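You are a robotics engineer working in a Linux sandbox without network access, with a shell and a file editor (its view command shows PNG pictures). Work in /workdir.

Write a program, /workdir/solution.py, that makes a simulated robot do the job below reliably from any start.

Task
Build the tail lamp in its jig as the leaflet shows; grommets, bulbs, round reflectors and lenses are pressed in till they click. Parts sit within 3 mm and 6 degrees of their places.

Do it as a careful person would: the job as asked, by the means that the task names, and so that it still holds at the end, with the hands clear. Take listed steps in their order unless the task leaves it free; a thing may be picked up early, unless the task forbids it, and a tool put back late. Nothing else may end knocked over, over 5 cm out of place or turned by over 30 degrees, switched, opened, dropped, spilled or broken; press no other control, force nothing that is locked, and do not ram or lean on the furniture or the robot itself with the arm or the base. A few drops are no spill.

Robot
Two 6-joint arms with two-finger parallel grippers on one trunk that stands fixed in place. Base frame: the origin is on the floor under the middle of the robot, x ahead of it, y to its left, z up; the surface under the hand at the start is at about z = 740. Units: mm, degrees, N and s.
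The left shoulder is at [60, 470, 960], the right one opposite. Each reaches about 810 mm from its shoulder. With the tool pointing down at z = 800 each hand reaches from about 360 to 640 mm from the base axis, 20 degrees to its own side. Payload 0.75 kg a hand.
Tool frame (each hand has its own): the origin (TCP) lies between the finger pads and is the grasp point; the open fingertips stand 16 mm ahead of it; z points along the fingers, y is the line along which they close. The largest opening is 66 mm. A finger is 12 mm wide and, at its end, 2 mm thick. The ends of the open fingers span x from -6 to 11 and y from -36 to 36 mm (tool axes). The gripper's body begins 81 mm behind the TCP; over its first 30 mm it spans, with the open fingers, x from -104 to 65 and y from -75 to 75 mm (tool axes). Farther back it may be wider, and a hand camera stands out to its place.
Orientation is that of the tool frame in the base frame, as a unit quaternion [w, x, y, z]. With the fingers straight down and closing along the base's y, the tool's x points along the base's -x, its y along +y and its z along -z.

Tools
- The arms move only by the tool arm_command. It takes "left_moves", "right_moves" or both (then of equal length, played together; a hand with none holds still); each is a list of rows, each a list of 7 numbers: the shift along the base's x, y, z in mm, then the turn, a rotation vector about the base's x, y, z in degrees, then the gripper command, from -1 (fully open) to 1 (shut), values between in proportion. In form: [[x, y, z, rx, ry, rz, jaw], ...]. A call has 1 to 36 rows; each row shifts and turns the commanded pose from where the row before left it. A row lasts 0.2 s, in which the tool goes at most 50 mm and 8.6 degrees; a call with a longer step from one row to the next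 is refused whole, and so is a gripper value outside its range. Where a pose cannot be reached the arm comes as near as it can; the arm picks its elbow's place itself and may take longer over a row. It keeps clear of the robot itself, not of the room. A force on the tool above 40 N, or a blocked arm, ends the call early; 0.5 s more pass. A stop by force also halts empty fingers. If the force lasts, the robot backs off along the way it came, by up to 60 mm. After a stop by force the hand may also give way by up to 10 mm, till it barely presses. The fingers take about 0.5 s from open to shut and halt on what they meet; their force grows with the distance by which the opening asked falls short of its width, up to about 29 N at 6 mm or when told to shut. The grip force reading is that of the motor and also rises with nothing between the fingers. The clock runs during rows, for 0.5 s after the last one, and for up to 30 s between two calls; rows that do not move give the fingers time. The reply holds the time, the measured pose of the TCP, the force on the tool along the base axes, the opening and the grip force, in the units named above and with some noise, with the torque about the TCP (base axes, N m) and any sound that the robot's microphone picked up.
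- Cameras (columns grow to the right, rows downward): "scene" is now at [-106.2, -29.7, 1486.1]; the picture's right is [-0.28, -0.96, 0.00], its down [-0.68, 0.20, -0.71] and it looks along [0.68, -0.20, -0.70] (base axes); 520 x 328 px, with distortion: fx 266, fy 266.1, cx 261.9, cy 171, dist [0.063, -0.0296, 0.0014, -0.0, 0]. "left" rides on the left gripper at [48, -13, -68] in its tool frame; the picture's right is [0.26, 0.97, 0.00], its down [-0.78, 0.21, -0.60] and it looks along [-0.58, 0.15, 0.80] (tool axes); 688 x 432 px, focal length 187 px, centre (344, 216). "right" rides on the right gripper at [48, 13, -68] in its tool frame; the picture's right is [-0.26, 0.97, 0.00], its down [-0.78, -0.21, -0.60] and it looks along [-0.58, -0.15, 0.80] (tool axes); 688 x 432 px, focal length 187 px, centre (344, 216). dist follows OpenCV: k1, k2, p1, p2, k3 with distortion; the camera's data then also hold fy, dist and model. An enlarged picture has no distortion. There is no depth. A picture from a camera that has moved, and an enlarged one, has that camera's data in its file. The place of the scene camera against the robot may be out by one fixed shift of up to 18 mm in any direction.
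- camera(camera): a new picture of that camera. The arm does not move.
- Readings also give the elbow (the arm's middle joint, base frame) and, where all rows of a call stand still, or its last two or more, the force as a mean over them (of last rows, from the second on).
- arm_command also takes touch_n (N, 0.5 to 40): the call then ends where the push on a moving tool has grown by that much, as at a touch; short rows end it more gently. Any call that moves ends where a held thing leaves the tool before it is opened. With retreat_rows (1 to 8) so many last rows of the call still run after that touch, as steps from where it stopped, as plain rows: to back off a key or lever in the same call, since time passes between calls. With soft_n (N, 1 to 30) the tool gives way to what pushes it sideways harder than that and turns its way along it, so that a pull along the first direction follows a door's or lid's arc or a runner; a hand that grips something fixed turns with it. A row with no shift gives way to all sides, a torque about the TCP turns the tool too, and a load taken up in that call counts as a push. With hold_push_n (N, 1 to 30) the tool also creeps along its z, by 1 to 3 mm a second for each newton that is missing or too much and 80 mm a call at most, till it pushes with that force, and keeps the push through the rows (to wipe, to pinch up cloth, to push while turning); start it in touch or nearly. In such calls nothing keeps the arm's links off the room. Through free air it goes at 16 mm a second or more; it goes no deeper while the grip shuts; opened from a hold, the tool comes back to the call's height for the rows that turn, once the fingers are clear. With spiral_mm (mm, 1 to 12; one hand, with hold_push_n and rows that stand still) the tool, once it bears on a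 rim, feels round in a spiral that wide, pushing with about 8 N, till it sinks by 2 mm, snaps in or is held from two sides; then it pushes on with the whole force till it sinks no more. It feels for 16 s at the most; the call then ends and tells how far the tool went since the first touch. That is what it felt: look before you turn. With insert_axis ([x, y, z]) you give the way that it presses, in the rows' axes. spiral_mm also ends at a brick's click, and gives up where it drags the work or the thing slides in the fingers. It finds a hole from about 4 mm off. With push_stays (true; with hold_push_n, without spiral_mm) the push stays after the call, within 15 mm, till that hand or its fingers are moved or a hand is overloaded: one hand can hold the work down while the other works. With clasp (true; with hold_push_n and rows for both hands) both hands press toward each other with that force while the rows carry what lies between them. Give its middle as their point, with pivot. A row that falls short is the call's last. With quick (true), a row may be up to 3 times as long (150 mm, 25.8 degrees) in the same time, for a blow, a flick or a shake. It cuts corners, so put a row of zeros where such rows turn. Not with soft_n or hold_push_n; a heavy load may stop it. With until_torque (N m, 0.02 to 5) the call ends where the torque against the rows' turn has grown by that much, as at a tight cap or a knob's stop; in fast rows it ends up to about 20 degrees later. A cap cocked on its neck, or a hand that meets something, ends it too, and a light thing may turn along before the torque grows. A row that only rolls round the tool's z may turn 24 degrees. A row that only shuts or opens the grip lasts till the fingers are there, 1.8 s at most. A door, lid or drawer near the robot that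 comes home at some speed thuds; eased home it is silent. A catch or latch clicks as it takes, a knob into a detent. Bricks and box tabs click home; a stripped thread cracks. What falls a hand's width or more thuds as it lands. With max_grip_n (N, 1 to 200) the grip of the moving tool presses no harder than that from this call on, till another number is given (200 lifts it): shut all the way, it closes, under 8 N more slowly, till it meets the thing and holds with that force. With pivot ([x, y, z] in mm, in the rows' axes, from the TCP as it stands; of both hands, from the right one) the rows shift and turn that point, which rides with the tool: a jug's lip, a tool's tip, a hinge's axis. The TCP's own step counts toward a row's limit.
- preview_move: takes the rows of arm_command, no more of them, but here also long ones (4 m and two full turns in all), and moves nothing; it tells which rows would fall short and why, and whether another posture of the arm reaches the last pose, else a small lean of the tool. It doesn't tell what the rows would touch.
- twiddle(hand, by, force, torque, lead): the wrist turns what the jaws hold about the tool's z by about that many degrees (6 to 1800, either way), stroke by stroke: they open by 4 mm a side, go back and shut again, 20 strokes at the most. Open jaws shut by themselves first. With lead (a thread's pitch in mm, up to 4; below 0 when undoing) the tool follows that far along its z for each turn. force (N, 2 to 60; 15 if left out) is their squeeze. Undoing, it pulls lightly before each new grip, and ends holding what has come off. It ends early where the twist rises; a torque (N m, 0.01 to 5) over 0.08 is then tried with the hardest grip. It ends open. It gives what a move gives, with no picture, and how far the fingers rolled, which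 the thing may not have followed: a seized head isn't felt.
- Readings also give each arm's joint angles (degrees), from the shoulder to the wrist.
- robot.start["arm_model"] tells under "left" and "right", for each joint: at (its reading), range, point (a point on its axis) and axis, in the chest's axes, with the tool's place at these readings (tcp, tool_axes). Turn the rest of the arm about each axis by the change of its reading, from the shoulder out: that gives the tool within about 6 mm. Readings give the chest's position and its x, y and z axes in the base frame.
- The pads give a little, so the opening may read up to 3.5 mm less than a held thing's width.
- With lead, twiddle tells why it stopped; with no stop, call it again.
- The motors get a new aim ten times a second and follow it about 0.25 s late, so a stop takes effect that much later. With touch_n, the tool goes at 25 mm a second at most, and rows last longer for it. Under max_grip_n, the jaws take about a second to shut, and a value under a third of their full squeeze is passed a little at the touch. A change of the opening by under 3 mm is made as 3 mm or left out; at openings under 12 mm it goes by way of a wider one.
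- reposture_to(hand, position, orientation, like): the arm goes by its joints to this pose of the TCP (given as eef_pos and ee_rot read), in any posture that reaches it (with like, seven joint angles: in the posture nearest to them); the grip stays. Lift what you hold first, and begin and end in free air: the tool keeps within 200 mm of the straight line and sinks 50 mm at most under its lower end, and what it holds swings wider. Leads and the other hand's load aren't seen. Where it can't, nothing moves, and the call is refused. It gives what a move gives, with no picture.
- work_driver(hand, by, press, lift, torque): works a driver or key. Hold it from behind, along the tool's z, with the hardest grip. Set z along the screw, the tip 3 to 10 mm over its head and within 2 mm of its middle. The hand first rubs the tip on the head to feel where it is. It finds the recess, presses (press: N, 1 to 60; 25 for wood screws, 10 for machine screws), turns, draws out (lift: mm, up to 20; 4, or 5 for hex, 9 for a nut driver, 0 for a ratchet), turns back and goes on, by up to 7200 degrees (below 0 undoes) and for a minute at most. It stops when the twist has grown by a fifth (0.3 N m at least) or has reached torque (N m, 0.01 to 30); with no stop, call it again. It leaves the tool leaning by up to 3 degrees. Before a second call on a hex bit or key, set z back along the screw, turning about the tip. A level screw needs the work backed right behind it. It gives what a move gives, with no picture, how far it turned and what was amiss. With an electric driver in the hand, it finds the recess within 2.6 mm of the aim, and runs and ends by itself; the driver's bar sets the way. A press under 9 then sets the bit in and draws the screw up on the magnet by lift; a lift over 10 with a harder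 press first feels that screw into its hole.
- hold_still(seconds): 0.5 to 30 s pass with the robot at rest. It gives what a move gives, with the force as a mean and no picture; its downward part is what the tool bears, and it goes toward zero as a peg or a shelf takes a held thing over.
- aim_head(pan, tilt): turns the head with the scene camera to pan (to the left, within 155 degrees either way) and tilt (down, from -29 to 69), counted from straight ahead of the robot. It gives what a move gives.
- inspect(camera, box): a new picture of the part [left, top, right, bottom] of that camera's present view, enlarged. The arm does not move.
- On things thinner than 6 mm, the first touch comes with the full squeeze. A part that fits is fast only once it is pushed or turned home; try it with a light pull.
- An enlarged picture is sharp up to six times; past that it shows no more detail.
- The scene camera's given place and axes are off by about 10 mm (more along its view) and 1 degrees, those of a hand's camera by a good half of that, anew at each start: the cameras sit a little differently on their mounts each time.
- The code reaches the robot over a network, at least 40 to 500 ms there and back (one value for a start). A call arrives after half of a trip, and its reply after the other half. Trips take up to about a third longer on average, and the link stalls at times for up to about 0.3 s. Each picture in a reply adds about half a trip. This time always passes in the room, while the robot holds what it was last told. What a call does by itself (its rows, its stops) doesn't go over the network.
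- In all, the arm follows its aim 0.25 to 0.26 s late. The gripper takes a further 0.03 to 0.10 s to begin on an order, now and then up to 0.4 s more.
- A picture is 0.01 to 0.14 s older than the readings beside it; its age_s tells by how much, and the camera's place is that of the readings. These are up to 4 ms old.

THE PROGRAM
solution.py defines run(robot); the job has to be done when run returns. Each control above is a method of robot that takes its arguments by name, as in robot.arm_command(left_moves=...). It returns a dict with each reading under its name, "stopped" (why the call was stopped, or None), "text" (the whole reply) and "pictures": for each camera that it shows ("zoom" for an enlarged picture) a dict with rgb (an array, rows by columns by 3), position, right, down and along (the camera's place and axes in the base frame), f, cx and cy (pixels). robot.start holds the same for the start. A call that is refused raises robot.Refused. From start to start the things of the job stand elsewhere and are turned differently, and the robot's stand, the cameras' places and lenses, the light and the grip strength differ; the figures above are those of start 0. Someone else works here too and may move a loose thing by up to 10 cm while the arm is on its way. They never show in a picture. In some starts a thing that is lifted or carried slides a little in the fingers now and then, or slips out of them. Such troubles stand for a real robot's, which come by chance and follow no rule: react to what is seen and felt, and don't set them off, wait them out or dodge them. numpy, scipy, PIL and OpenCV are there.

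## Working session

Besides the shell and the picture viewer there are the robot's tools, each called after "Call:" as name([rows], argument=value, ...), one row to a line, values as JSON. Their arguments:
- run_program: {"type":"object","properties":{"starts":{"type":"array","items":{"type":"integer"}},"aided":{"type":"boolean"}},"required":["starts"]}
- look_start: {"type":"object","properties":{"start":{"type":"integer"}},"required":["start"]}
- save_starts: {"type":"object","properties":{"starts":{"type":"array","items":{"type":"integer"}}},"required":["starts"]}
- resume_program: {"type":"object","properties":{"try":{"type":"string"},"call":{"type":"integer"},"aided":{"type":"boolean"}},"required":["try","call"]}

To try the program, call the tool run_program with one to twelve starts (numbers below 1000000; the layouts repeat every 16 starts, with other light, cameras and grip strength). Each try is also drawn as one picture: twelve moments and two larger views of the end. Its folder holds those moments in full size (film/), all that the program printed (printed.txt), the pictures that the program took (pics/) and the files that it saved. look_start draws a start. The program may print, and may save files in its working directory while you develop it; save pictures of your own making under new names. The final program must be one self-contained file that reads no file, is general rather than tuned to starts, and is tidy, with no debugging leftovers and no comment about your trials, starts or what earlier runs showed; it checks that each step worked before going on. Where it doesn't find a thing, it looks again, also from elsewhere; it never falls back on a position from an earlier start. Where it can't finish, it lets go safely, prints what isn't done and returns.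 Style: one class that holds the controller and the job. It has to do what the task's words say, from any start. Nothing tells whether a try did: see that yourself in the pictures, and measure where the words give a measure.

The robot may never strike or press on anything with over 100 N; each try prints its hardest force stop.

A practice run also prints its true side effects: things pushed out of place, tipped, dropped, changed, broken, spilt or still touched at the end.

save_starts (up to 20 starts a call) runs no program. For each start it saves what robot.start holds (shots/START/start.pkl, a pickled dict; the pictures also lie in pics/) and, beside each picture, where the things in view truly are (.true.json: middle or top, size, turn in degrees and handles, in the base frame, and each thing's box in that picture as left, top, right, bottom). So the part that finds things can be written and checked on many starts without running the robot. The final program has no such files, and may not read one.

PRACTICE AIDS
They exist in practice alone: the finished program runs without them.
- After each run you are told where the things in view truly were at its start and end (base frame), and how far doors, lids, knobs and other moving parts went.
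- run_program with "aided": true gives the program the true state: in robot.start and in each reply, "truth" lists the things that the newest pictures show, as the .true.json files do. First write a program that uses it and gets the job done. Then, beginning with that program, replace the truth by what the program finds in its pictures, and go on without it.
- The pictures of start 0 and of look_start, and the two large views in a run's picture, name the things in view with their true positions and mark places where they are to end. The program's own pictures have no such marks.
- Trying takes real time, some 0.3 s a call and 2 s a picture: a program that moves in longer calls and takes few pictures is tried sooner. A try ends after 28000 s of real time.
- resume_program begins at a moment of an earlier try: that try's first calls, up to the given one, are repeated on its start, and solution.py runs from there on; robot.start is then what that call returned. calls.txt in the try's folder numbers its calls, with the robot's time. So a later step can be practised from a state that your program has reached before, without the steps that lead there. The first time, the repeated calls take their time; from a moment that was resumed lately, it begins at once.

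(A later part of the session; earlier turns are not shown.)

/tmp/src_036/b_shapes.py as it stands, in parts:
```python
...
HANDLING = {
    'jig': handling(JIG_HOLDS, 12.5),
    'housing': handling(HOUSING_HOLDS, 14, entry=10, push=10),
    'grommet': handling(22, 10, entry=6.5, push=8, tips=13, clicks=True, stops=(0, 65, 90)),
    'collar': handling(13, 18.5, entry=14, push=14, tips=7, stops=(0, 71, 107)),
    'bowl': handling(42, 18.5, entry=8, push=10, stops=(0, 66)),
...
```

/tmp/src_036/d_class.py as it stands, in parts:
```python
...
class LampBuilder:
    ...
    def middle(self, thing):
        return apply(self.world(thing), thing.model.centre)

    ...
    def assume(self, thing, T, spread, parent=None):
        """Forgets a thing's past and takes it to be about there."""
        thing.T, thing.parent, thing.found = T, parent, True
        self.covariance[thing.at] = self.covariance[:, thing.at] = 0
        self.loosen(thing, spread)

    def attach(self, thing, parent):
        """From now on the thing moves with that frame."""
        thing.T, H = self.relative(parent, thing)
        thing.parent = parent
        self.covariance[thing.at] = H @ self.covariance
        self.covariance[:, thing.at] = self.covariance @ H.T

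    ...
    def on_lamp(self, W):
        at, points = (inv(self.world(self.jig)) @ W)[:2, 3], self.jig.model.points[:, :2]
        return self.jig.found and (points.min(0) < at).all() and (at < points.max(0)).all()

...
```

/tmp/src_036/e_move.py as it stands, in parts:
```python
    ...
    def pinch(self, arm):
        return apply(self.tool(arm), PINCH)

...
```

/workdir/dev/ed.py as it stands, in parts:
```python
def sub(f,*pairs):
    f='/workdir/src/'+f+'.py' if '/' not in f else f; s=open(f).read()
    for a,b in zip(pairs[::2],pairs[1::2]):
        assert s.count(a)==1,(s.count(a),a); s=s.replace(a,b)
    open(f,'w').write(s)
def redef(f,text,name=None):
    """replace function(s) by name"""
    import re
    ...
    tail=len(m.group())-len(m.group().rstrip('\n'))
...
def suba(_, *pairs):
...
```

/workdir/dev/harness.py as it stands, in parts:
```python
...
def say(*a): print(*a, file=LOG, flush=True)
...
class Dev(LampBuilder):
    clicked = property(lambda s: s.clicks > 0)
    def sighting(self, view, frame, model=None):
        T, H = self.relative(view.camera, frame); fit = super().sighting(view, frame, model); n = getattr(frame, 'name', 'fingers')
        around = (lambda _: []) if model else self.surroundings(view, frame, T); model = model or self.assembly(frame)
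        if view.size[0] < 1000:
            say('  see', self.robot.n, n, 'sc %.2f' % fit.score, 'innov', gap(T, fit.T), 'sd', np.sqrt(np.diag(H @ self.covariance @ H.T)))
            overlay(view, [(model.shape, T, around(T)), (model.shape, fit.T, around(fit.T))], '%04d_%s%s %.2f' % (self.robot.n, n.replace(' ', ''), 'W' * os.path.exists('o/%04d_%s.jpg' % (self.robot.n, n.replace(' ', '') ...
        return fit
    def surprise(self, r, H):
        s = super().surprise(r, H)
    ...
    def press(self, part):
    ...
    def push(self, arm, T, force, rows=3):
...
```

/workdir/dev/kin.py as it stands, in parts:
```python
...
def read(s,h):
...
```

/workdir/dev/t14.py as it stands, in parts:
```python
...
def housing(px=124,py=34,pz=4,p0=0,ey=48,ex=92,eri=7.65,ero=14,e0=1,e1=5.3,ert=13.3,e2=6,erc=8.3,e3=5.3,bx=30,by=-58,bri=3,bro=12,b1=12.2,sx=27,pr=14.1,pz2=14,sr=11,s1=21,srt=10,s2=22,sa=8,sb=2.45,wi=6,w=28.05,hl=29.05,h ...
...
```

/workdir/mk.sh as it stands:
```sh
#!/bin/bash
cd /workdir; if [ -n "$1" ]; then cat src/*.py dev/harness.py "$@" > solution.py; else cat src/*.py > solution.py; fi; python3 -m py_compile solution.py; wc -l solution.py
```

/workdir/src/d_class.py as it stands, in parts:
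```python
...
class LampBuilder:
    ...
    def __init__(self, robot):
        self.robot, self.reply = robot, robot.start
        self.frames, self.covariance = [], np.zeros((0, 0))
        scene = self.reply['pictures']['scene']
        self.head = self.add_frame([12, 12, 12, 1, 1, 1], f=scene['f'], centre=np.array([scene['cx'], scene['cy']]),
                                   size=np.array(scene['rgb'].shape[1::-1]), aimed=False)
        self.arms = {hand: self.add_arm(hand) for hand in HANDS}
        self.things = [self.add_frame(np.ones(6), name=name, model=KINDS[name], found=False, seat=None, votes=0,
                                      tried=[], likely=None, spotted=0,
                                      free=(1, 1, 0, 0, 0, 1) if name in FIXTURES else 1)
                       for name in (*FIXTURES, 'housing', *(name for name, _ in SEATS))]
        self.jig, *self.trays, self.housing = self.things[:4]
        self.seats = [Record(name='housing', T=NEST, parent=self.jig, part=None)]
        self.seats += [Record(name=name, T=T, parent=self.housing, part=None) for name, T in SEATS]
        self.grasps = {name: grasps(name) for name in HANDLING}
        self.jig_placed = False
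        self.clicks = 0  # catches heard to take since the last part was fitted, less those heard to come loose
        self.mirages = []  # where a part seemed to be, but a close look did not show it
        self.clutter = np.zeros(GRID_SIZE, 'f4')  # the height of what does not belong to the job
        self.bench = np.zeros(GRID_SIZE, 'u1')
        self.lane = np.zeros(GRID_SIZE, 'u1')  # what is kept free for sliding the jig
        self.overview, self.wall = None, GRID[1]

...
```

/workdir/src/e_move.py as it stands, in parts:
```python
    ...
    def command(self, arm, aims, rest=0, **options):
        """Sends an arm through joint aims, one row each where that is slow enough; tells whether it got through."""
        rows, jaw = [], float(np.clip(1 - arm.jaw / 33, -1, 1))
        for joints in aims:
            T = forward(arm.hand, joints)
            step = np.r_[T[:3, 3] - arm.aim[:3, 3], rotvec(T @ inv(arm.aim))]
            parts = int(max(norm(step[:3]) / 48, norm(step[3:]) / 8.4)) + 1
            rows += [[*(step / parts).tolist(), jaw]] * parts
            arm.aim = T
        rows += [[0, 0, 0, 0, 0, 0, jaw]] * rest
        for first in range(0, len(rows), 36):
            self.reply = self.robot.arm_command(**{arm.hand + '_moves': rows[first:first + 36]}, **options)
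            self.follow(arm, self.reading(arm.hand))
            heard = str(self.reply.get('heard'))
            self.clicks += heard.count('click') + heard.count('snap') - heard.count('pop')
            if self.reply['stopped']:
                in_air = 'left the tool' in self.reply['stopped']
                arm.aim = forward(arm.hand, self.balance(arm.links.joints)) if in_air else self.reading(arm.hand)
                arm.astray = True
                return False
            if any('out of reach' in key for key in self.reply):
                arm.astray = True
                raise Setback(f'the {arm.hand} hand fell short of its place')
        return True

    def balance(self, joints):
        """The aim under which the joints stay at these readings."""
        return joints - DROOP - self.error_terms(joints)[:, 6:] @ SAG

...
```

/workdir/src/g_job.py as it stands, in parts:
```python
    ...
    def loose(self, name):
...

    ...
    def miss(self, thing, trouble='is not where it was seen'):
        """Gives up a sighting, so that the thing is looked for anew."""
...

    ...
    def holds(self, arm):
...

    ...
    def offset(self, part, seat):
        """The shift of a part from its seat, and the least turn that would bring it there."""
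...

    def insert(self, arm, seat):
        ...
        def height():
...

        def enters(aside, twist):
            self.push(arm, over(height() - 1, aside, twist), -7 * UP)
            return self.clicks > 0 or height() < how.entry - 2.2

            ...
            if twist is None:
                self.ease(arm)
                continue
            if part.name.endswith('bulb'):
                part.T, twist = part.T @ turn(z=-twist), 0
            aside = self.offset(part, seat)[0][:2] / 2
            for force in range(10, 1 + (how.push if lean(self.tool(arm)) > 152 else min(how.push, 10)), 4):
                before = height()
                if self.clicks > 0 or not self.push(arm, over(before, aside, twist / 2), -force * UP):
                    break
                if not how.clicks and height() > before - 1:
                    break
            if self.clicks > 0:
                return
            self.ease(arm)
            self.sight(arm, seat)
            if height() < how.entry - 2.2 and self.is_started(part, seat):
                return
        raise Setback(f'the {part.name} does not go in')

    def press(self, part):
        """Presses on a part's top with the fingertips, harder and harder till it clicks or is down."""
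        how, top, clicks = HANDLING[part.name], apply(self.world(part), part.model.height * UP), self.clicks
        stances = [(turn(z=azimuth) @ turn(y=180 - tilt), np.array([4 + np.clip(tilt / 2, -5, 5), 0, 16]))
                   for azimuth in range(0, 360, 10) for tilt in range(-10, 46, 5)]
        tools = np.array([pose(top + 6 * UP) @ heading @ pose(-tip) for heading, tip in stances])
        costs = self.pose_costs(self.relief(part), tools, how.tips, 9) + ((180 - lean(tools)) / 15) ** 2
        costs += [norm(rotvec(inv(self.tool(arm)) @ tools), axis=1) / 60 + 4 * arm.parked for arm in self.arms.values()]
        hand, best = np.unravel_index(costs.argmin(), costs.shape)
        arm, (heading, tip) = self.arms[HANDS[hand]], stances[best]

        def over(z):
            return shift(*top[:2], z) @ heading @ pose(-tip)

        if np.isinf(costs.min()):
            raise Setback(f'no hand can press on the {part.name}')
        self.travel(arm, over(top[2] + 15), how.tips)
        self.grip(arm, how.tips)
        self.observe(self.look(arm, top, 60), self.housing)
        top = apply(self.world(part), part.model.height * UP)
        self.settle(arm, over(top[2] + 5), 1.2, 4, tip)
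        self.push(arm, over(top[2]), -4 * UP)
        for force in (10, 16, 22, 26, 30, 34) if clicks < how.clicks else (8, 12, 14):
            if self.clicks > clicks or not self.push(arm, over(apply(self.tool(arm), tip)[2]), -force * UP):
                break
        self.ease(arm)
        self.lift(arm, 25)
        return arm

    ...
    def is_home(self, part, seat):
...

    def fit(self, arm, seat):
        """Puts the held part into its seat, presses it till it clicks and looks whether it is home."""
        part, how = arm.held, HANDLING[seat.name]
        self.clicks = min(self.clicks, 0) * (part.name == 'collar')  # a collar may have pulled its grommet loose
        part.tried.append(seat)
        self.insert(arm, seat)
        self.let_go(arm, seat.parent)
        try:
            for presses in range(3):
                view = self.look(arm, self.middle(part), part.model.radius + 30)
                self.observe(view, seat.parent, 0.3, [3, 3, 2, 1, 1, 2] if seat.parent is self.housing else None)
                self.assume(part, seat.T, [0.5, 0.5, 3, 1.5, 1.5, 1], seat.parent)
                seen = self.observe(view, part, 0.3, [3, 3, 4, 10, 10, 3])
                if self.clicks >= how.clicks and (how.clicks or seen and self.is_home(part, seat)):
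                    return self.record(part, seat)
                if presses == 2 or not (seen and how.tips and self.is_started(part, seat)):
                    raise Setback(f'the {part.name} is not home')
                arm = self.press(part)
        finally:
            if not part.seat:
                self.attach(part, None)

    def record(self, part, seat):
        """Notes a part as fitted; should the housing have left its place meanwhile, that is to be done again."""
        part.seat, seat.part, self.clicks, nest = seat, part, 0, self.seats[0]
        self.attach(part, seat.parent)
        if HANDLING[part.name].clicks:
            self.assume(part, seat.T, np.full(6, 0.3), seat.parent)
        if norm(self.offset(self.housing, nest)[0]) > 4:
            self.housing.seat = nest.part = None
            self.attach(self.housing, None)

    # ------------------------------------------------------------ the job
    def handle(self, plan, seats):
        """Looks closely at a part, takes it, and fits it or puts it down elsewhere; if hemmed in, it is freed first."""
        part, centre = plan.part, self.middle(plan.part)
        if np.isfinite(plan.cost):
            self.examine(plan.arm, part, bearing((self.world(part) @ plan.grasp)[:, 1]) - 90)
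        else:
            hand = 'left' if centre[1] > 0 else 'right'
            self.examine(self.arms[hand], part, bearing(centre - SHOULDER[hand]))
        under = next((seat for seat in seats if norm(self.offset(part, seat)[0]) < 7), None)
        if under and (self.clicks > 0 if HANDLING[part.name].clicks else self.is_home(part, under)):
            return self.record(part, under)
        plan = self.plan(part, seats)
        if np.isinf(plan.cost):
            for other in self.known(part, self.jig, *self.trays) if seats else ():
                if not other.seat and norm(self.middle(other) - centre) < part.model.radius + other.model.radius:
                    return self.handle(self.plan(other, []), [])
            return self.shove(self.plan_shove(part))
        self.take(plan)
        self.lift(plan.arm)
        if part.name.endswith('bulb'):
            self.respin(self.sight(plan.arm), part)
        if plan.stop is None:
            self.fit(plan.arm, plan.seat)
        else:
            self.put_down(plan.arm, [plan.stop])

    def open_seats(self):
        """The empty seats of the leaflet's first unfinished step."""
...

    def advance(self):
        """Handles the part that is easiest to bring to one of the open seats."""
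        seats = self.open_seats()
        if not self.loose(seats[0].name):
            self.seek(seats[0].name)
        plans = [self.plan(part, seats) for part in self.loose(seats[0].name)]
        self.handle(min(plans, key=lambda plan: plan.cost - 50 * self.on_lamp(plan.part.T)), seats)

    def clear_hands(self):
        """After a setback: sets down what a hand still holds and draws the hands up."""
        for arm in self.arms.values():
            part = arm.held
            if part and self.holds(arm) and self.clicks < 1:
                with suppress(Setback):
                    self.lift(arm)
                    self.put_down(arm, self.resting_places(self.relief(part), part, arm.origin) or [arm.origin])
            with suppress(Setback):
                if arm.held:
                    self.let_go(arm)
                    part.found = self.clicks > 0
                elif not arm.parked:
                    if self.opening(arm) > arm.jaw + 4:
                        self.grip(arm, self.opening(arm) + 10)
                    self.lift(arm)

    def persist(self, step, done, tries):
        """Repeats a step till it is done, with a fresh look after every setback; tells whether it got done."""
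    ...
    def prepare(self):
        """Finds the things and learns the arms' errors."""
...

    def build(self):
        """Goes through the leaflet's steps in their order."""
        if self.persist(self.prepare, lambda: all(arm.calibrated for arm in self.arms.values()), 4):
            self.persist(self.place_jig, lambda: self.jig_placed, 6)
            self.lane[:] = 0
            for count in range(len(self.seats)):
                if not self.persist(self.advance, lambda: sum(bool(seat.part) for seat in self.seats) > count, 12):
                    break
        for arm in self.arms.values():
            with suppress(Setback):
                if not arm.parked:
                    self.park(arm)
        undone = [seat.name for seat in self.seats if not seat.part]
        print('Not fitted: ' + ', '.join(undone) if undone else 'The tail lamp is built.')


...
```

```bash
cd /workdir; cat > /tmp/e11.py <<'E'
exec(open('dev/ed.py').read())
suba(0,'''        self.clicks = 0  # catches heard to take since the last part was fitted, less those heard to come loose
''','''        self.clicks = 0  # catches heard to take, less those heard to come loose and those that the fitted parts need
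        self.clicked = False  # whether the part that is being fitted was heard to catch
        self.popped_at = None  # where the fingers were when a catch last came loose
''','''            heard = str(self.reply.get('heard'))
            self.clicks += heard.count('click') + heard.count('snap') - heard.count('pop')
''','''            self.listen(arm)
''','''    def balance(self, joints):
''','''    def listen(self, arm):
        """Keeps count of the catches that are heard to take or to come loose."""
        for sound in str(self.reply.get('heard')).split(','):
            if 'pop' in sound:
                self.clicks, self.clicked, self.popped_at = self.clicks - 1, False, self.pinch(arm)
            elif 'snap' in sound or 'click' in sound:
                self.clicks += 1
                self.clicked = any(HANDLING[seat.name].clicks for seat in self.open_seats())

    def balance(self, joints):
''','''            return self.clicks > 0 or height() <''','''            return self.clicked or height() <''',
'''                if self.clicks > 0 or not self.push(''','''                if self.clicked or not self.push(''',
'''            if self.clicks > 0:
                return
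''','''            if self.clicked:
                return
''','''30, 34) if clicks < how.clicks else''','''30, 34) if how.clicks or clicks < 0 else''',
'''        part, how = arm.held, HANDLING[seat.name]
        self.clicks = min(self.clicks, 0) * (part.name == 'collar')  # a collar may have pulled its grommet loose
''','''        part, how, self.clicked = arm.held, HANDLING[seat.name], False
''','''                if self.clicks >= how.clicks and (how.clicks or seen and self.is_home(part, seat)):
''','''                if self.clicked if how.clicks else seen and self.is_home(part, seat):
''','''        part.seat, seat.part, self.clicks, nest = seat, part, 0, self.seats[0]
''','''        part.seat, seat.part = seat, part
        self.clicks, self.clicked = min(self.clicks - HANDLING[part.name].clicks, 0), False
''','''        if norm(self.offset(self.housing, nest)[0]) > 4:
            self.housing.seat = nest.part = None
            self.attach(self.housing, None)
''','''        if norm(self.offset(self.housing, self.seats[0])[0]) > 4:
            self.reopen(self.seats[0])

    def reopen(self, seat):
        self.attach(seat.part, None)
        seat.part.seat = seat.part = None

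    def relatch(self):
        """Presses on the fitted parts round the place where a catch came loose, till it takes again.

        If nothing clicks, the nearest of them is taken to have left its seat.
        """
        fitted = [seat.part for seat in self.seats[1:] if seat.part and HANDLING[seat.name].tips]
        bare = [part for k, part in enumerate(fitted)
                if all(norm((part.T - later.T)[:2, 3]) > 0.6 * later.model.radius for later in fitted[k + 1:])]
        bare.sort(key=lambda part: norm(self.middle(part) - self.popped_at))
        if not bare:
            self.clicks = 0
        for part in bare[:1] + bare[:3]:
            if self.clicks < 0:
                self.press(part)
                self.clicked = False
        if self.clicks < 0:
            self.clicks += HANDLING[bare[0].name].clicks
            self.reopen(bare[0].seat)
            self.miss(bare[0], 'has come loose')
''','''        if under and (self.clicks > 0 if HANDLING''','''        if under and (self.clicked if HANDLING''',
'''        """Handles the part that is easiest to bring to one of the open seats."""
        seats = self.open_seats()
''','''        """Mends a catch that has come loose, or else handles the part that is easiest to bring to an open seat."""
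        if self.clicks < 0 and not any(self.on_lamp(part.T) for part in self.loose('collar')):
            return self.relatch()
        seats = self.open_seats()
''','''self.holds(arm) and self.clicks < 1:''','''self.holds(arm) and not self.clicked:''',
'''part.found = self.clicks > 0''','''part.found = self.clicked''',
'''            for count in range(len(self.seats)):
                if not self.persist(self.advance, lambda: sum(bool(seat.part) for seat in self.seats) > count, 12):
''','''            for left in reversed(range(len(self.seats))):
                if not self.persist(self.advance, lambda: len(self.undone()) <= left, 14):
''','''        undone = [seat.name for seat in self.seats if not seat.part]
        print('Not fitted: ' + ', '.join(undone) if undone else 'The tail lamp is built.')
''','''        print('Not fitted: ' + ', '.join(self.undone()) if self.undone() else 'The tail lamp is built.')
''','''    def build(self):
''','''    def undone(self):
        return ['a part whose catch came loose'] * -self.clicks + [seat.name for seat in self.seats if not seat.part]

    def build(self):
''')
sub('dev/harness.py','''    clicked = property(lambda s: s.clicks > 0)
''','')
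E
python3 /tmp/e11.py; awk 'length>120{print FILENAME": "FNR": "length}' src/*.py
cat > dev/x11.py <<'E'
def main(r):
    global SMAX
    pics={c:r.camera(camera=c)['pictures'][c] for c in ('scene','left','right')}
    r.start=dict(r.hold_still(seconds=.5),pictures=pics); b=Dev(r)
    SMAX=40; b.prepare(); b.last=Record(cost=0); b.jig_placed=True
    def mark(part,seat):
        b.assume(part,seat.T,np.full(6,.4),seat.parent); part.seat,seat.part=seat,part
    mark(b.housing,b.seats[0])
    for t,s in zip(b.things[4:7],b.seats[1:4]): mark(t,s)
    b.clicks=-1; b.popped_at=np.array([462,-16,785.]); b.curseat=b.seats[3]
    say('UNDONE',b.undone())
    b.persist(b.advance,lambda:len(b.undone())<=14,12); say('END',b.undone())
E
./mk.sh dev/x11.py
```

```text
2273 solution.py
```

Call:
resume_program(try="036_start120", call=346, aided=true)

```text
start 120: the program ran to its end; ended at 805 s after 96 calls; force stops 0; side effects: none; picture: runs/037_start120/film.png
truly, at the start (base frame, mm): lamp jig middle [428.0, -162.0, 756.0], turned -13.0 degrees; lamp housing middle [489.0, 192.0, 764.0], turned -81.0 degrees; reflector bowl middle [536.0, -318.0, 762.0], turned 39.0 degrees; reflector bowl middle [538.0, -404.0, 762.0], turned 165.0 degrees; reflector bowl middle [540.0, -472.0, 762.0], turned -18.0 degrees; reflector bowl middle [505.0, -538.0, 762.0], turned -90.0 degrees; steel collar middle [457.0, -357.0, 761.0], turned -179.0 degrees; steel collar middle [260.0, -429.0, 761.0], turned -22.0 degrees; steel collar middle [261.0, -337.0, 761.0], turned 91.0 degrees; amber bulb middle [382.0, -308.0, 770.0], turned 178.0 degrees; white bulb middle [349.0, -407.0, 770.0], turned 117.0 degrees; white bulb middle [430.0, -466.0, 772.0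], turned -90.0 degrees; amber bulb middle [467.0, -594.0, 761.0], turned 57.0 degrees; amber lens middle [393.0, 96.0, 767.0], turned -81.0 degrees; red lens middle [373.0, 225.0, 767.0], turned -81.0 degrees; amber lens middle [309.0, 83.0, 767.0], turned -81.0 degrees
truly, at the end (base frame, mm): lamp jig middle [369.0, -74.0, 756.0], turned -1.0 degrees; lamp housing middle [369.0, -73.0, 777.0], turned -1.0 degrees; reflector bowl middle [536.0, -318.0, 762.0], turned 39.0 degrees; reflector bowl middle [540.0, -472.0, 762.0], turned -18.0 degrees; reflector bowl middle [505.0, -538.0, 762.0], turned -90.0 degrees; steel collar middle [278.0, -14.0, 775.0], turned 167.0 degrees; steel collar middle [370.0, -16.0, 775.0], turned -37.0 degrees; steel collar middle [474.0, -197.0, 748.0], turned 9.0 degrees; amber bulb middle [382.0, -308.0, 770.0], turned 178.0 degrees; white bulb middle [349.0, -407.0, 770.0], turned 117.0 degrees; white bulb middle [430.0, -466.0, 772.0], turned -90.0 degrees; amber lens middle [393.0, 96.0, 767.0], turned -81.0 degrees; red lens middle [373.0, 225.0, 767.0], turned -81.0 degrees; amber lens middle [309.0, 83.0, 767.0], turned -81.0 degrees; round reflector middle [280.0, 267.0, 758.0], turned 4.0 degrees; round reflector middle [299.0, 178.0, 760.0], turned -81.0 degrees
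```

```bash
cd /workdir; ./mk.sh; grep -v -E "^  (see|NIS|rec)" runs/037_start120/dbg.txt | cut -c1-130 | head -90
```

```text
2137 solution.py
survey 15 missing []
UNDONE ['a part whose catch came loose', 'collar', 'collar', 'collar', 'bowl', 'bowl', 'bowl', 'bowl', 'white bulb', 'white bulb',
STATE 41 t=710
EXAM collar [271. -14. 773.] lean 5 cost 2.7 right
   e[-8.4  0.2  0.7] tilt 1/0
STATE 45 t=720
PRESS 45 [0. 0. 0.] 0.0
  set 52 4 [ 0.7  0.9 -0.9]
  F4 53 [458.2 -14.4 784.2] 0.0 [-2. -2.  8.] 12.8 
  F10 54 [458.1 -14.6 784.1] 0.0 [-4. -5. 10.] 12.8 
  F16 55 [458.2 -14.8 783.8] 0.0 [ 8.  6. 16.] 12.8 
  F22 56 [458.7 -14.8 782.8] 0.0 [-0. -5. 20.] 12.6 
  slant 9 right
STATE 58 t=744
EXAM collar [ 254. -430.  761.] lean 0 cost 2.7 right
   e[-6.5 -0.5  0.1] tilt 1/0
TAKE collar right w13 cost 0.2 gtilt -7 slant 8 seat [ 0. 48.] stop None
  set 66 2 [-0.7 -0.7 -1.6]
  set 68 2 [-0.4 -0.3 -0. ]
  grip 69 11.7 29.4
  inhand 73 [ 0.4 -0.1  0.9 -0.9 -1.4 -0. ]
  set 75 2 [0.8 1.7 1.5]
  inhand 76 [-0.1  0.   0.3  0.2  0.2  0. ]
  set 78 2 [0.2 0.6 0.8]
  hover 78 [ 0.2  0.6 17.8]
  F0 79 [ 1.8  2.3 14.7] 0.8 [-1.  0.  5.] 11.7 
  F4 80 [ 1.8  2.1 14.8] 0.6 [-6. -5.  4.] 11.7 
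  F7 81 [ 1.9  1.7 14.5] 0.7 [ 4.  6. 12.] 11.7 
  set 85 3 [ 0.1 -0.1 -1.6]
  hover 85 [ 0.1 -0.1 15.4]
  F0 86 [ 0.2  1.5 14.2] 0.3 [1. 2. 3.] 11.7 
  F4 87 [-0.9 -0.7 10.7] 0.3 [-2.  0.  3.] 11.7 
  F7 88 [-0.6 -0.8  3.9] 0.3 [0. 4. 3.] 11.7 
  F10 89 [-0.6 -0.5  0.7] 0.4 [-1.  2. 10.] 11.7 
  F14 90 [-0.3 -0.6  0.4] 0.9 [-4. -0. 18.] 11.7 
  inhand 92 [-0.2  0.   0.4  0.2  1.3  0. ]
DONE collar tries 2  t=805 [0.2 0.1 0.2] e[-7.3  1.2  0.4] tilt 0/0
END ['collar', 'bowl', 'bowl', 'bowl', 'bowl', 'white bulb', 'white bulb', 'amber bulb', 'amber bulb', 'reflector', 'reflector', '
```

```bash
cd /workdir && cp solution.py /tmp/solution_038.py && rm -rf /tmp/src_038 && cp -r src /tmp/src_038 && wc -l solution.py && python3 -m py_compile solution.py && echo ok
```

```text
2137 solution.py
ok
```

Call:
run_program(starts=[124,125,126,127,128,129,130,131])

```text
start 124: the program ran to its end; ended at 1275 s after 782 calls; force stops 0; side effects: none; picture: runs/038_start124/film.png
truly, at the start (base frame, mm): lamp jig middle [453.0, -97.0, 756.0], turned -168.0 degrees; lamp housing middle [602.0, 269.0, 764.0], turned -8.0 degrees; reflector bowl middle [555.0, -272.0, 762.0], turned -90.0 degrees; reflector bowl middle [628.0, -342.0, 758.0], turned 22.0 degrees; reflector bowl middle [622.0, -413.0, 753.0], turned 92.0 degrees; reflector bowl middle [579.0, -483.0, 762.0], turned 173.0 degrees; steel collar middle [436.0, -342.0, 761.0], turned -152.0 degrees; steel collar middle [369.0, -336.0, 761.0], turned 58.0 degrees; steel collar middle [282.0, -491.0, 747.0], turned -111.0 degrees; amber bulb middle [369.0, -438.0, 770.0], turned -160.0 degrees; white bulb middle [537.0, -366.0, 770.0], turned 170.0 degrees; white bulb middle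 [312.0, -366.0, 770.0], turned -159.0 degrees; amber bulb middle [501.0, -518.0, 770.0], turned 116.0 degrees; amber lens middle [418.0, 149.0, 767.0], turned -97.0 degrees; red lens middle [434.0, 278.0, 767.0], turned -97.0 degrees; amber lens middle [334.0, 159.0, 767.0], turned -97.0 degrees
truly, at the end (base frame, mm): lamp jig middle [385.0, -21.0, 756.0], turned -178.0 degrees; lamp housing middle [384.0, -21.0, 777.0], turned -178.0 degrees; reflector bowl middle [293.0, -34.0, 789.0], turned -97.0 degrees; reflector bowl middle [411.0, -31.0, 789.0], turned 1.0 degrees; reflector bowl middle [357.0, -32.0, 789.0], turned 97.0 degrees; reflector bowl middle [477.0, -28.0, 789.0], turned 146.0 degrees; steel collar middle [478.0, -76.0, 775.0], turned -127.0 degrees; steel collar middle [387.0, -79.0, 775.0], turned 60.0 degrees; steel collar middle [294.0, -83.0, 775.0], turned 169.0 degrees; amber bulb middle [477.0, -28.0, 794.0], turned 1.0 degrees; white bulb middle [412.0, -30.0, 794.0], turned -180.0 degrees; amber lens middle [477.0, -28.0, 803.0], turned 2.0 degrees; red lens middle [385.0, -31.0, 803.0], turned -178.0 degrees; amber lens middle [293.0, -34.0, 803.0], turned 2.0 degrees; round reflector middle [413.0, 28.0, 776.0], turned -103.0 degrees; round reflector middle [353.0, 26.0, 776.0], turned -94.0 degrees
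The tail lamp is built.

start 125: the program ran to its end; ended at 1347 s after 857 calls; force stops 0; side effects: none; picture: runs/038_start125/film.png
truly, at the start (base frame, mm): lamp jig middle [525.0, -84.0, 756.0], turned 177.0 degrees; lamp housing middle [587.0, 254.0, 764.0], turned -92.0 degrees; reflector bowl middle [555.0, -222.0, 762.0], turned -90.0 degrees; reflector bowl middle [555.0, -294.0, 762.0], turned -90.0 degrees; reflector bowl middle [555.0, -366.0, 762.0], turned -90.0 degrees; reflector bowl middle [555.0, -533.0, 753.0], turned 133.0 degrees; steel collar middle [311.0, -367.0, 761.0], turned -118.0 degrees; steel collar middle [472.0, -258.0, 761.0], turned 66.0 degrees; steel collar middle [385.0, -480.0, 752.0], turned -176.0 degrees; amber bulb middle [369.0, -207.0, 759.0], turned -172.0 degrees; white bulb middle [392.0, -353.0, 770.0], turned 158.0 degrees; white bulb middle [445.0, -347.0, 770.0], turned -15.0 degrees; amber bulb middle [498.0, -448.0, 770.0], turned 34.0 degrees; amber lens middle [418.0, 190.0, 767.0], turned -90.0 degrees; red lens middle [418.0, 320.0, 767.0], turned -90.0 degrees; amber lens middle [333.0, 190.0, 767.0], turned -90.0 degrees
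truly, at the end (base frame, mm): lamp jig middle [412.0, -24.0, 756.0], turned 150.0 degrees; lamp housing middle [411.0, -25.0, 777.0], turned 150.0 degrees; reflector bowl middle [485.0, -80.0, 789.0], turned -59.0 degrees; reflector bowl middle [382.0, -20.0, 789.0], turned -50.0 degrees; steel collar middle [382.0, -75.0, 775.0], turned -103.0 degrees; steel collar middle [462.0, -121.0, 775.0], turned 67.0 degrees; steel collar middle [303.0, -29.0, 775.0], turned 143.0 degrees; amber bulb middle [486.0, -79.0, 794.0], turned 150.0 degrees; amber bulb middle [326.0, 13.0, 794.0], turned -30.0 degrees; amber lens middle [486.0, -79.0, 803.0], turned -30.0 degrees; red lens middle [406.0, -33.0, 803.0], turned 150.0 degrees; amber lens middle [326.0, 13.0, 803.0], turned -30.0 degrees; round reflector middle [461.0, 2.0, 776.0], turned 28.0 degrees; round reflector middle [409.0, 32.0, 776.0], turned 122.0 degrees; rubber grommet middle [302.0, -29.0, 769.0], turned -52.0 degrees; rubber grommet middle [382.0, -75.0, 769.0], turned 103.0 degrees
The tail lamp is built.

start 126: the program ran to its end; ended at 1808 s after 1077 calls; force stops 0; side effects: none; picture: runs/038_start126/film.png
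truly, at the start (base frame, mm): lamp jig middle [490.0, -106.0, 756.0], turned 13.0 degrees; lamp housing middle [596.0, 168.0, 764.0], turned -91.0 degrees; reflector bowl middle [605.0, -322.0, 762.0], turned -90.0 degrees; reflector bowl middle [605.0, -394.0, 762.0], turned -90.0 degrees; reflector bowl middle [582.0, -474.0, 762.0], turned -84.0 degrees; reflector bowl middle [623.0, -625.0, 753.0], turned 123.0 degrees; steel collar middle [503.0, -438.0, 761.0], turned -144.0 degrees; steel collar middle [454.0, -384.0, 761.0], turned 149.0 degrees; steel collar middle [338.0, -379.0, 752.0], turned 68.0 degrees; amber bulb middle [443.0, -297.0, 770.0], turned -50.0 degrees; white bulb middle [664.0, -434.0, 761.0], turned 44.0 degrees; white bulb middle [500.0, -351.0, 770.0], turned 169.0 degrees; amber bulb middle [555.0, -615.0, 761.0], turned -2.0 degrees; amber lens middle [484.0, 90.0, 767.0], turned -91.0 degrees; red lens middle [453.0, 264.0, 767.0], turned 174.0 degrees; amber lens middle [399.0, 92.0, 767.0], turned -91.0 degrees
truly, at the end (base frame, mm): lamp jig middle [413.0, -71.0, 756.0], turned -1.0 degrees; lamp housing middle [413.0, -70.0, 777.0], turned -1.0 degrees; reflector bowl middle [440.0, -61.0, 789.0], turned 37.0 degrees; reflector bowl middle [321.0, -58.0, 789.0], turned -49.0 degrees; steel collar middle [414.0, -12.0, 775.0], turned -115.0 degrees; steel collar middle [506.0, -14.0, 775.0], turned -161.0 degrees; white bulb middle [440.0, -60.0, 794.0], turned -2.0 degrees; amber lens middle [321.0, -58.0, 803.0], turned -1.0 degrees; red lens middle [413.0, -60.0, 803.0], turned -1.0 degrees; amber lens middle [505.0, -61.0, 803.0], turned 179.0 degrees; round reflector middle [442.0, -118.0, 776.0], turned -68.0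 degrees; round reflector middle [382.0, -117.0, 776.0], turned 93.0 degrees; rubber grommet middle [505.0, -13.0, 769.0], turned 11.0 degrees; bulb parts board middle [500.0, -430.0, 752.0], turned -90.0 degrees
Trying again: the white bulb does not go in.
Trying again: the amber bulb has turned in the fingers.
The tail lamp is built.

start 127: the program ran to its end; ended at 1587 s after 1013 calls; force stops 0; side effects: none; picture: runs/038_start127/film.png
truly, at the start (base frame, mm): lamp jig middle [507.0, -111.0, 756.0], turned 8.0 degrees; lamp housing middle [548.0, 227.0, 764.0], turned -87.0 degrees; reflector bowl middle [319.0, -443.0, 762.0], turned -104.0 degrees; reflector bowl middle [532.0, -360.0, 762.0], turned -177.0 degrees; reflector bowl middle [622.0, -426.0, 753.0], turned 112.0 degrees; reflector bowl middle [458.0, -557.0, 753.0], turned 153.0 degrees; steel collar middle [471.0, -391.0, 761.0], turned -119.0 degrees; steel collar middle [387.0, -328.0, 761.0], turned 15.0 degrees; steel collar middle [617.0, -483.0, 747.0], turned -108.0 degrees; amber bulb middle [333.0, -283.0, 770.0], turned -172.0 degrees; white bulb middle [583.0, -343.0, 770.0], turned 56.0 degrees; white bulb middle [547.0, -450.0, 759.0], turned -12.0 degrees; amber bulb middle [509.0, -470.0, 759.0], turned 101.0 degrees; amber lens middle [430.0, 137.0, 767.0], turned -86.0 degrees; red lens middle [435.0, 270.0, 767.0], turned -87.0 degrees; amber lens middle [358.0, 136.0, 767.0], turned -87.0 degrees
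truly, at the end (base frame, mm): lamp jig middle [388.0, -34.0, 756.0], turned 2.0 degrees; lamp housing middle [388.0, -33.0, 777.0], turned 2.0 degrees; reflector bowl middle [296.0, -26.0, 789.0], turned 123.0 degrees; steel collar middle [294.0, 22.0, 775.0], turned -130.0 degrees; steel collar middle [478.0, 28.0, 775.0], turned -144.0 degrees; amber bulb middle [295.0, -26.0, 794.0], turned -177.0 degrees; white bulb middle [414.0, -22.0, 794.0], turned 0.0 degrees; amber bulb middle [479.0, -20.0, 794.0], turned 1.0 degrees; amber lens middle [295.0, -26.0, 803.0], turned 2.0 degrees; red lens middle [387.0, -23.0, 803.0], turned -178.0 degrees; amber lens middle [479.0, -20.0, 803.0], turned 2.0 degrees; round reflector middle [419.0, -80.0, 776.0], turned 179.0 degrees; round reflector middle [359.0, -82.0, 776.0], turned -23.0 degrees; rubber grommet middle [478.0, 28.0, 769.0], turned 27.0 degrees; rubber grommet middle [386.0, 25.0, 769.0], turned -155.0 degrees; worn brake pad middle [583.0, 603.0, 907.0], turned -105.0 degrees
Trying again: the grommet is not home.
The tail lamp is built.

start 128: the program ran to its end; ended at 1557 s after 891 calls; force stops 0; side effects: none; picture: runs/038_start128/film.png
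truly, at the start (base frame, mm): lamp jig middle [422.0, -130.0, 756.0], turned 174.0 degrees; lamp housing middle [520.0, 169.0, 764.0], turned -89.0 degrees; reflector bowl middle [589.0, -327.0, 762.0], turned 82.0 degrees; reflector bowl middle [555.0, -394.0, 762.0], turned -90.0 degrees; reflector bowl middle [555.0, -466.0, 762.0], turned -90.0 degrees; reflector bowl middle [487.0, -624.0, 753.0], turned -118.0 degrees; steel collar middle [372.0, -364.0, 761.0], turned 92.0 degrees; steel collar middle [344.0, -451.0, 761.0], turned 167.0 degrees; steel collar middle [627.0, -503.0, 749.0], turned 110.0 degrees; amber bulb middle [316.0, -500.0, 770.0], turned -118.0 degrees; white bulb middle [501.0, -425.0, 770.0], turned -114.0 degrees; white bulb middle [345.0, -408.0, 770.0], turned 80.0 degrees; amber bulb middle [447.0, -558.0, 770.0], turned -76.0 degrees; amber lens middle [412.0, 87.0, 767.0], turned -89.0 degrees; red lens middle [410.0, 217.0, 767.0], turned -89.0 degrees; amber lens middle [327.0, 86.0, 767.0], turned -89.0 degrees
truly, at the end (base frame, mm): lamp jig middle [399.0, -70.0, 756.0], turned 178.0 degrees; lamp housing middle [398.0, -70.0, 777.0], turned 179.0 degrees; reflector bowl middle [306.0, -78.0, 789.0], turned 81.0 degrees; reflector bowl middle [371.0, -80.0, 789.0], turned -94.0 degrees; steel collar middle [397.0, -128.0, 775.0], turned 87.0 degrees; steel collar middle [489.0, -130.0, 775.0], turned 174.0 degrees; steel collar middle [305.0, -126.0, 775.0], turned -178.0 degrees; white bulb middle [425.0, -81.0, 794.0], turned -3.0 degrees; amber lens middle [490.0, -82.0, 803.0], turned 178.0 degrees; red lens middle [398.0, -80.0, 803.0], turned -1.0 degrees; amber lens middle [306.0, -78.0, 803.0], turned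 -2.0 degrees; round reflector middle [370.0, -21.0, 776.0], turned 149.0 degrees; round reflector middle [430.0, -23.0, 776.0], turned 170.0 degrees; rubber grommet middle [489.0, -130.0, 769.0], turned 126.0 degrees; rubber grommet middle [305.0, -126.0, 769.0], turned -104.0 degrees; rubber grommet middle [397.0, -128.0, 769.0], turned 110.0 degrees
Trying again: the fingers did not close on the collar.
The tail lamp is built.

start 129: the program ran to its end; ended at 1492 s after 956 calls; force stops 0; side effects: none; picture: runs/038_start129/film.png
truly, at the start (base frame, mm): lamp jig middle [580.0, -30.0, 756.0], turned -90.0 degrees; lamp housing middle [628.0, 277.0, 764.0], turned -88.0 degrees; reflector bowl middle [512.0, -459.0, 762.0], turned -104.0 degrees; reflector bowl middle [720.0, -263.0, 757.0], turned -156.0 degrees; reflector bowl middle [728.0, -379.0, 758.0], turned -160.0 degrees; reflector bowl middle [650.0, -489.0, 753.0], turned -179.0 degrees; steel collar middle [433.0, -276.0, 761.0], turned 147.0 degrees; steel collar middle [548.0, -268.0, 761.0], turned -103.0 degrees; steel collar middle [456.0, -464.0, 761.0], turned -157.0 degrees; amber bulb middle [421.0, -446.0, 770.0], turned -97.0 degrees; white bulb middle [619.0, -273.0, 770.0], turned 76.0 degrees; white bulb middle [497.0, -294.0, 770.0], turned -38.0 degrees; amber bulb middle [633.0, -435.0, 770.0], turned -36.0 degrees; amber lens middle [521.0, 193.0, 767.0], turned -88.0 degrees; red lens middle [517.0, 323.0, 767.0], turned -88.0 degrees; amber lens middle [436.0, 190.0, 767.0], turned -88.0 degrees
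truly, at the end (base frame, mm): lamp jig middle [395.0, -15.0, 756.0], turned -93.0 degrees; lamp housing middle [396.0, -15.0, 777.0], turned -94.0 degrees; reflector bowl middle [404.0, -43.0, 789.0], turned 114.0 degrees; reflector bowl middle [412.0, 76.0, 789.0], turned -118.0 degrees; reflector bowl middle [407.0, 12.0, 789.0], turned -169.0 degrees; steel collar middle [447.0, -111.0, 775.0], turned 139.0 degrees; steel collar middle [460.0, 73.0, 775.0], turned -52.0 degrees; steel collar middle [453.0, -19.0, 775.0], turned -168.0 degrees; amber bulb middle [399.0, -107.0, 794.0], turned -96.0 degrees; amber lens middle [412.0, 76.0, 803.0], turned -94.0 degrees; red lens middle [405.0, -15.0, 803.0], turned 86.0 degrees; amber lens middle [399.0, -107.0, 803.0], turned 86.0 degrees; round reflector middle [345.0, -41.0, 776.0], turned 134.0 degrees; round reflector middle [350.0, 19.0, 776.0], turned 100.0 degrees; rubber grommet middle [447.0, -111.0, 769.0], turned -19.0 degrees; rubber grommet middle [453.0, -19.0, 769.0], turned -131.0 degrees
Trying again: the left hand fell short of its place.
The tail lamp is built.

start 130: the program ran to its end; ended at 1463 s after 831 calls; force stops 0; side effects: none; picture: runs/038_start130/film.png
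truly, at the start (base frame, mm): lamp jig middle [420.0, -86.0, 756.0], turned -4.0 degrees; lamp housing middle [585.0, 200.0, 764.0], turned -86.0 degrees; reflector bowl middle [330.0, -282.0, 762.0], turned -92.0 degrees; reflector bowl middle [526.0, -407.0, 762.0], turned -163.0 degrees; reflector bowl middle [628.0, -510.0, 753.0], turned 80.0 degrees; reflector bowl middle [512.0, -535.0, 762.0], turned -15.0 degrees; steel collar middle [380.0, -448.0, 761.0], turned -180.0 degrees; steel collar middle [423.0, -434.0, 761.0], turned -112.0 degrees; steel collar middle [384.0, -557.0, 761.0], turned 24.0 degrees; amber bulb middle [360.0, -517.0, 770.0], turned 135.0 degrees; white bulb middle [451.0, -356.0, 770.0], turned -90.0 degrees; white bulb middle [512.0, -473.0, 770.0], turned 50.0 degrees; amber bulb middle [504.0, -606.0, 761.0], turned 105.0 degrees; amber lens middle [418.0, 90.0, 767.0], turned -90.0 degrees; red lens middle [442.0, 222.0, 767.0], turned -90.0 degrees; amber lens middle [333.0, 90.0, 767.0], turned -90.0 degrees
truly, at the end (base frame, mm): lamp jig middle [375.0, -74.0, 756.0], turned -4.0 degrees; lamp housing middle [375.0, -73.0, 777.0], turned -4.0 degrees; reflector bowl middle [402.0, -65.0, 789.0], turned -96.0 degrees; steel collar middle [471.0, -21.0, 775.0], turned 130.0 degrees; white bulb middle [349.0, -61.0, 794.0], turned -4.0 degrees; amber lens middle [284.0, -56.0, 803.0], turned -4.0 degrees; red lens middle [376.0, -63.0, 803.0], turned -4.0 degrees; amber lens middle [468.0, -69.0, 803.0], turned 176.0 degrees; round reflector middle [342.0, -118.0, 776.0], turned 40.0 degrees; round reflector middle [402.0, -122.0, 776.0], turned 111.0 degrees; rubber grommet middle [379.0, -15.0, 769.0], turned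 -43.0 degrees; rubber grommet middle [471.0, -21.0, 769.0], turned -164.0 degrees; bulb parts board middle [434.0, -421.0, 752.0], turned -91.0 degrees; worn brake pad middle [583.0, 553.0, 907.0], turned -105.0 degrees; worn brake pad middle [587.0, 567.0, 907.0], turned 75.0 degrees
The tail lamp is built.

start 131: the program ran to its end; ended at 1668 s after 1035 calls; force stops 0; side effects: none; picture: runs/038_start131/film.png
truly, at the start (base frame, mm): lamp jig middle [480.0, -30.0, 756.0], turned -90.0 degrees; lamp housing middle [581.0, 319.0, 764.0], turned 91.0 degrees; reflector bowl middle [592.0, -224.0, 762.0], turned 7.0 degrees; reflector bowl middle [418.0, -278.0, 762.0], turned 74.0 degrees; reflector bowl middle [597.0, -363.0, 762.0], turned 129.0 degrees; reflector bowl middle [555.0, -438.0, 762.0], turned -90.0 degrees; steel collar middle [342.0, -250.0, 762.0], turned -90.0 degrees; steel collar middle [367.0, -370.0, 761.0], turned -22.0 degrees; steel collar middle [340.0, -479.0, 752.0], turned 58.0 degrees; amber bulb middle [354.0, -161.0, 750.0], turned -46.0 degrees; white bulb middle [515.0, -392.0, 759.0], turned -100.0 degrees; white bulb middle [452.0, -335.0, 770.0], turned 58.0 degrees; amber bulb middle [527.0, -505.0, 761.0], turned 144.0 degrees; amber lens middle [418.0, 190.0, 767.0], turned -90.0 degrees; red lens middle [430.0, 374.0, 767.0], turned 88.0 degrees; amber lens middle [331.0, 227.0, 767.0], turned -180.0 degrees
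truly, at the end (base frame, mm): lamp jig middle [330.0, -27.0, 756.0], turned -92.0 degrees; lamp housing middle [331.0, -27.0, 777.0], turned -92.0 degrees; reflector bowl middle [344.0, 64.0, 789.0], turned 74.0 degrees; reflector bowl middle [339.0, -54.0, 789.0], turned 72.0 degrees; steel collar middle [392.0, 62.0, 775.0], turned -135.0 degrees; steel collar middle [385.0, -121.0, 775.0], turned 11.0 degrees; steel collar middle [388.0, -30.0, 775.0], turned 71.0 degrees; amber bulb middle [344.0, 64.0, 794.0], turned -93.0 degrees; amber lens middle [344.0, 64.0, 803.0], turned -92.0 degrees; red lens middle [340.0, -28.0, 803.0], turned -92.0 degrees; amber lens middle [337.0, -120.0, 803.0], turned 88.0 degrees; round reflector middle [284.0, 5.0, 776.0], turned 148.0 degrees; round reflector middle [281.0, -55.0, 776.0], turned -55.0 degrees; rubber grommet middle [385.0, -121.0, 769.0], turned 164.0 degrees; rubber grommet middle [388.0, -29.0, 769.0], turned -38.0 degrees; rubber grommet middle [392.0, 62.0, 769.0], turned 105.0 degrees
The tail lamp is built.
```

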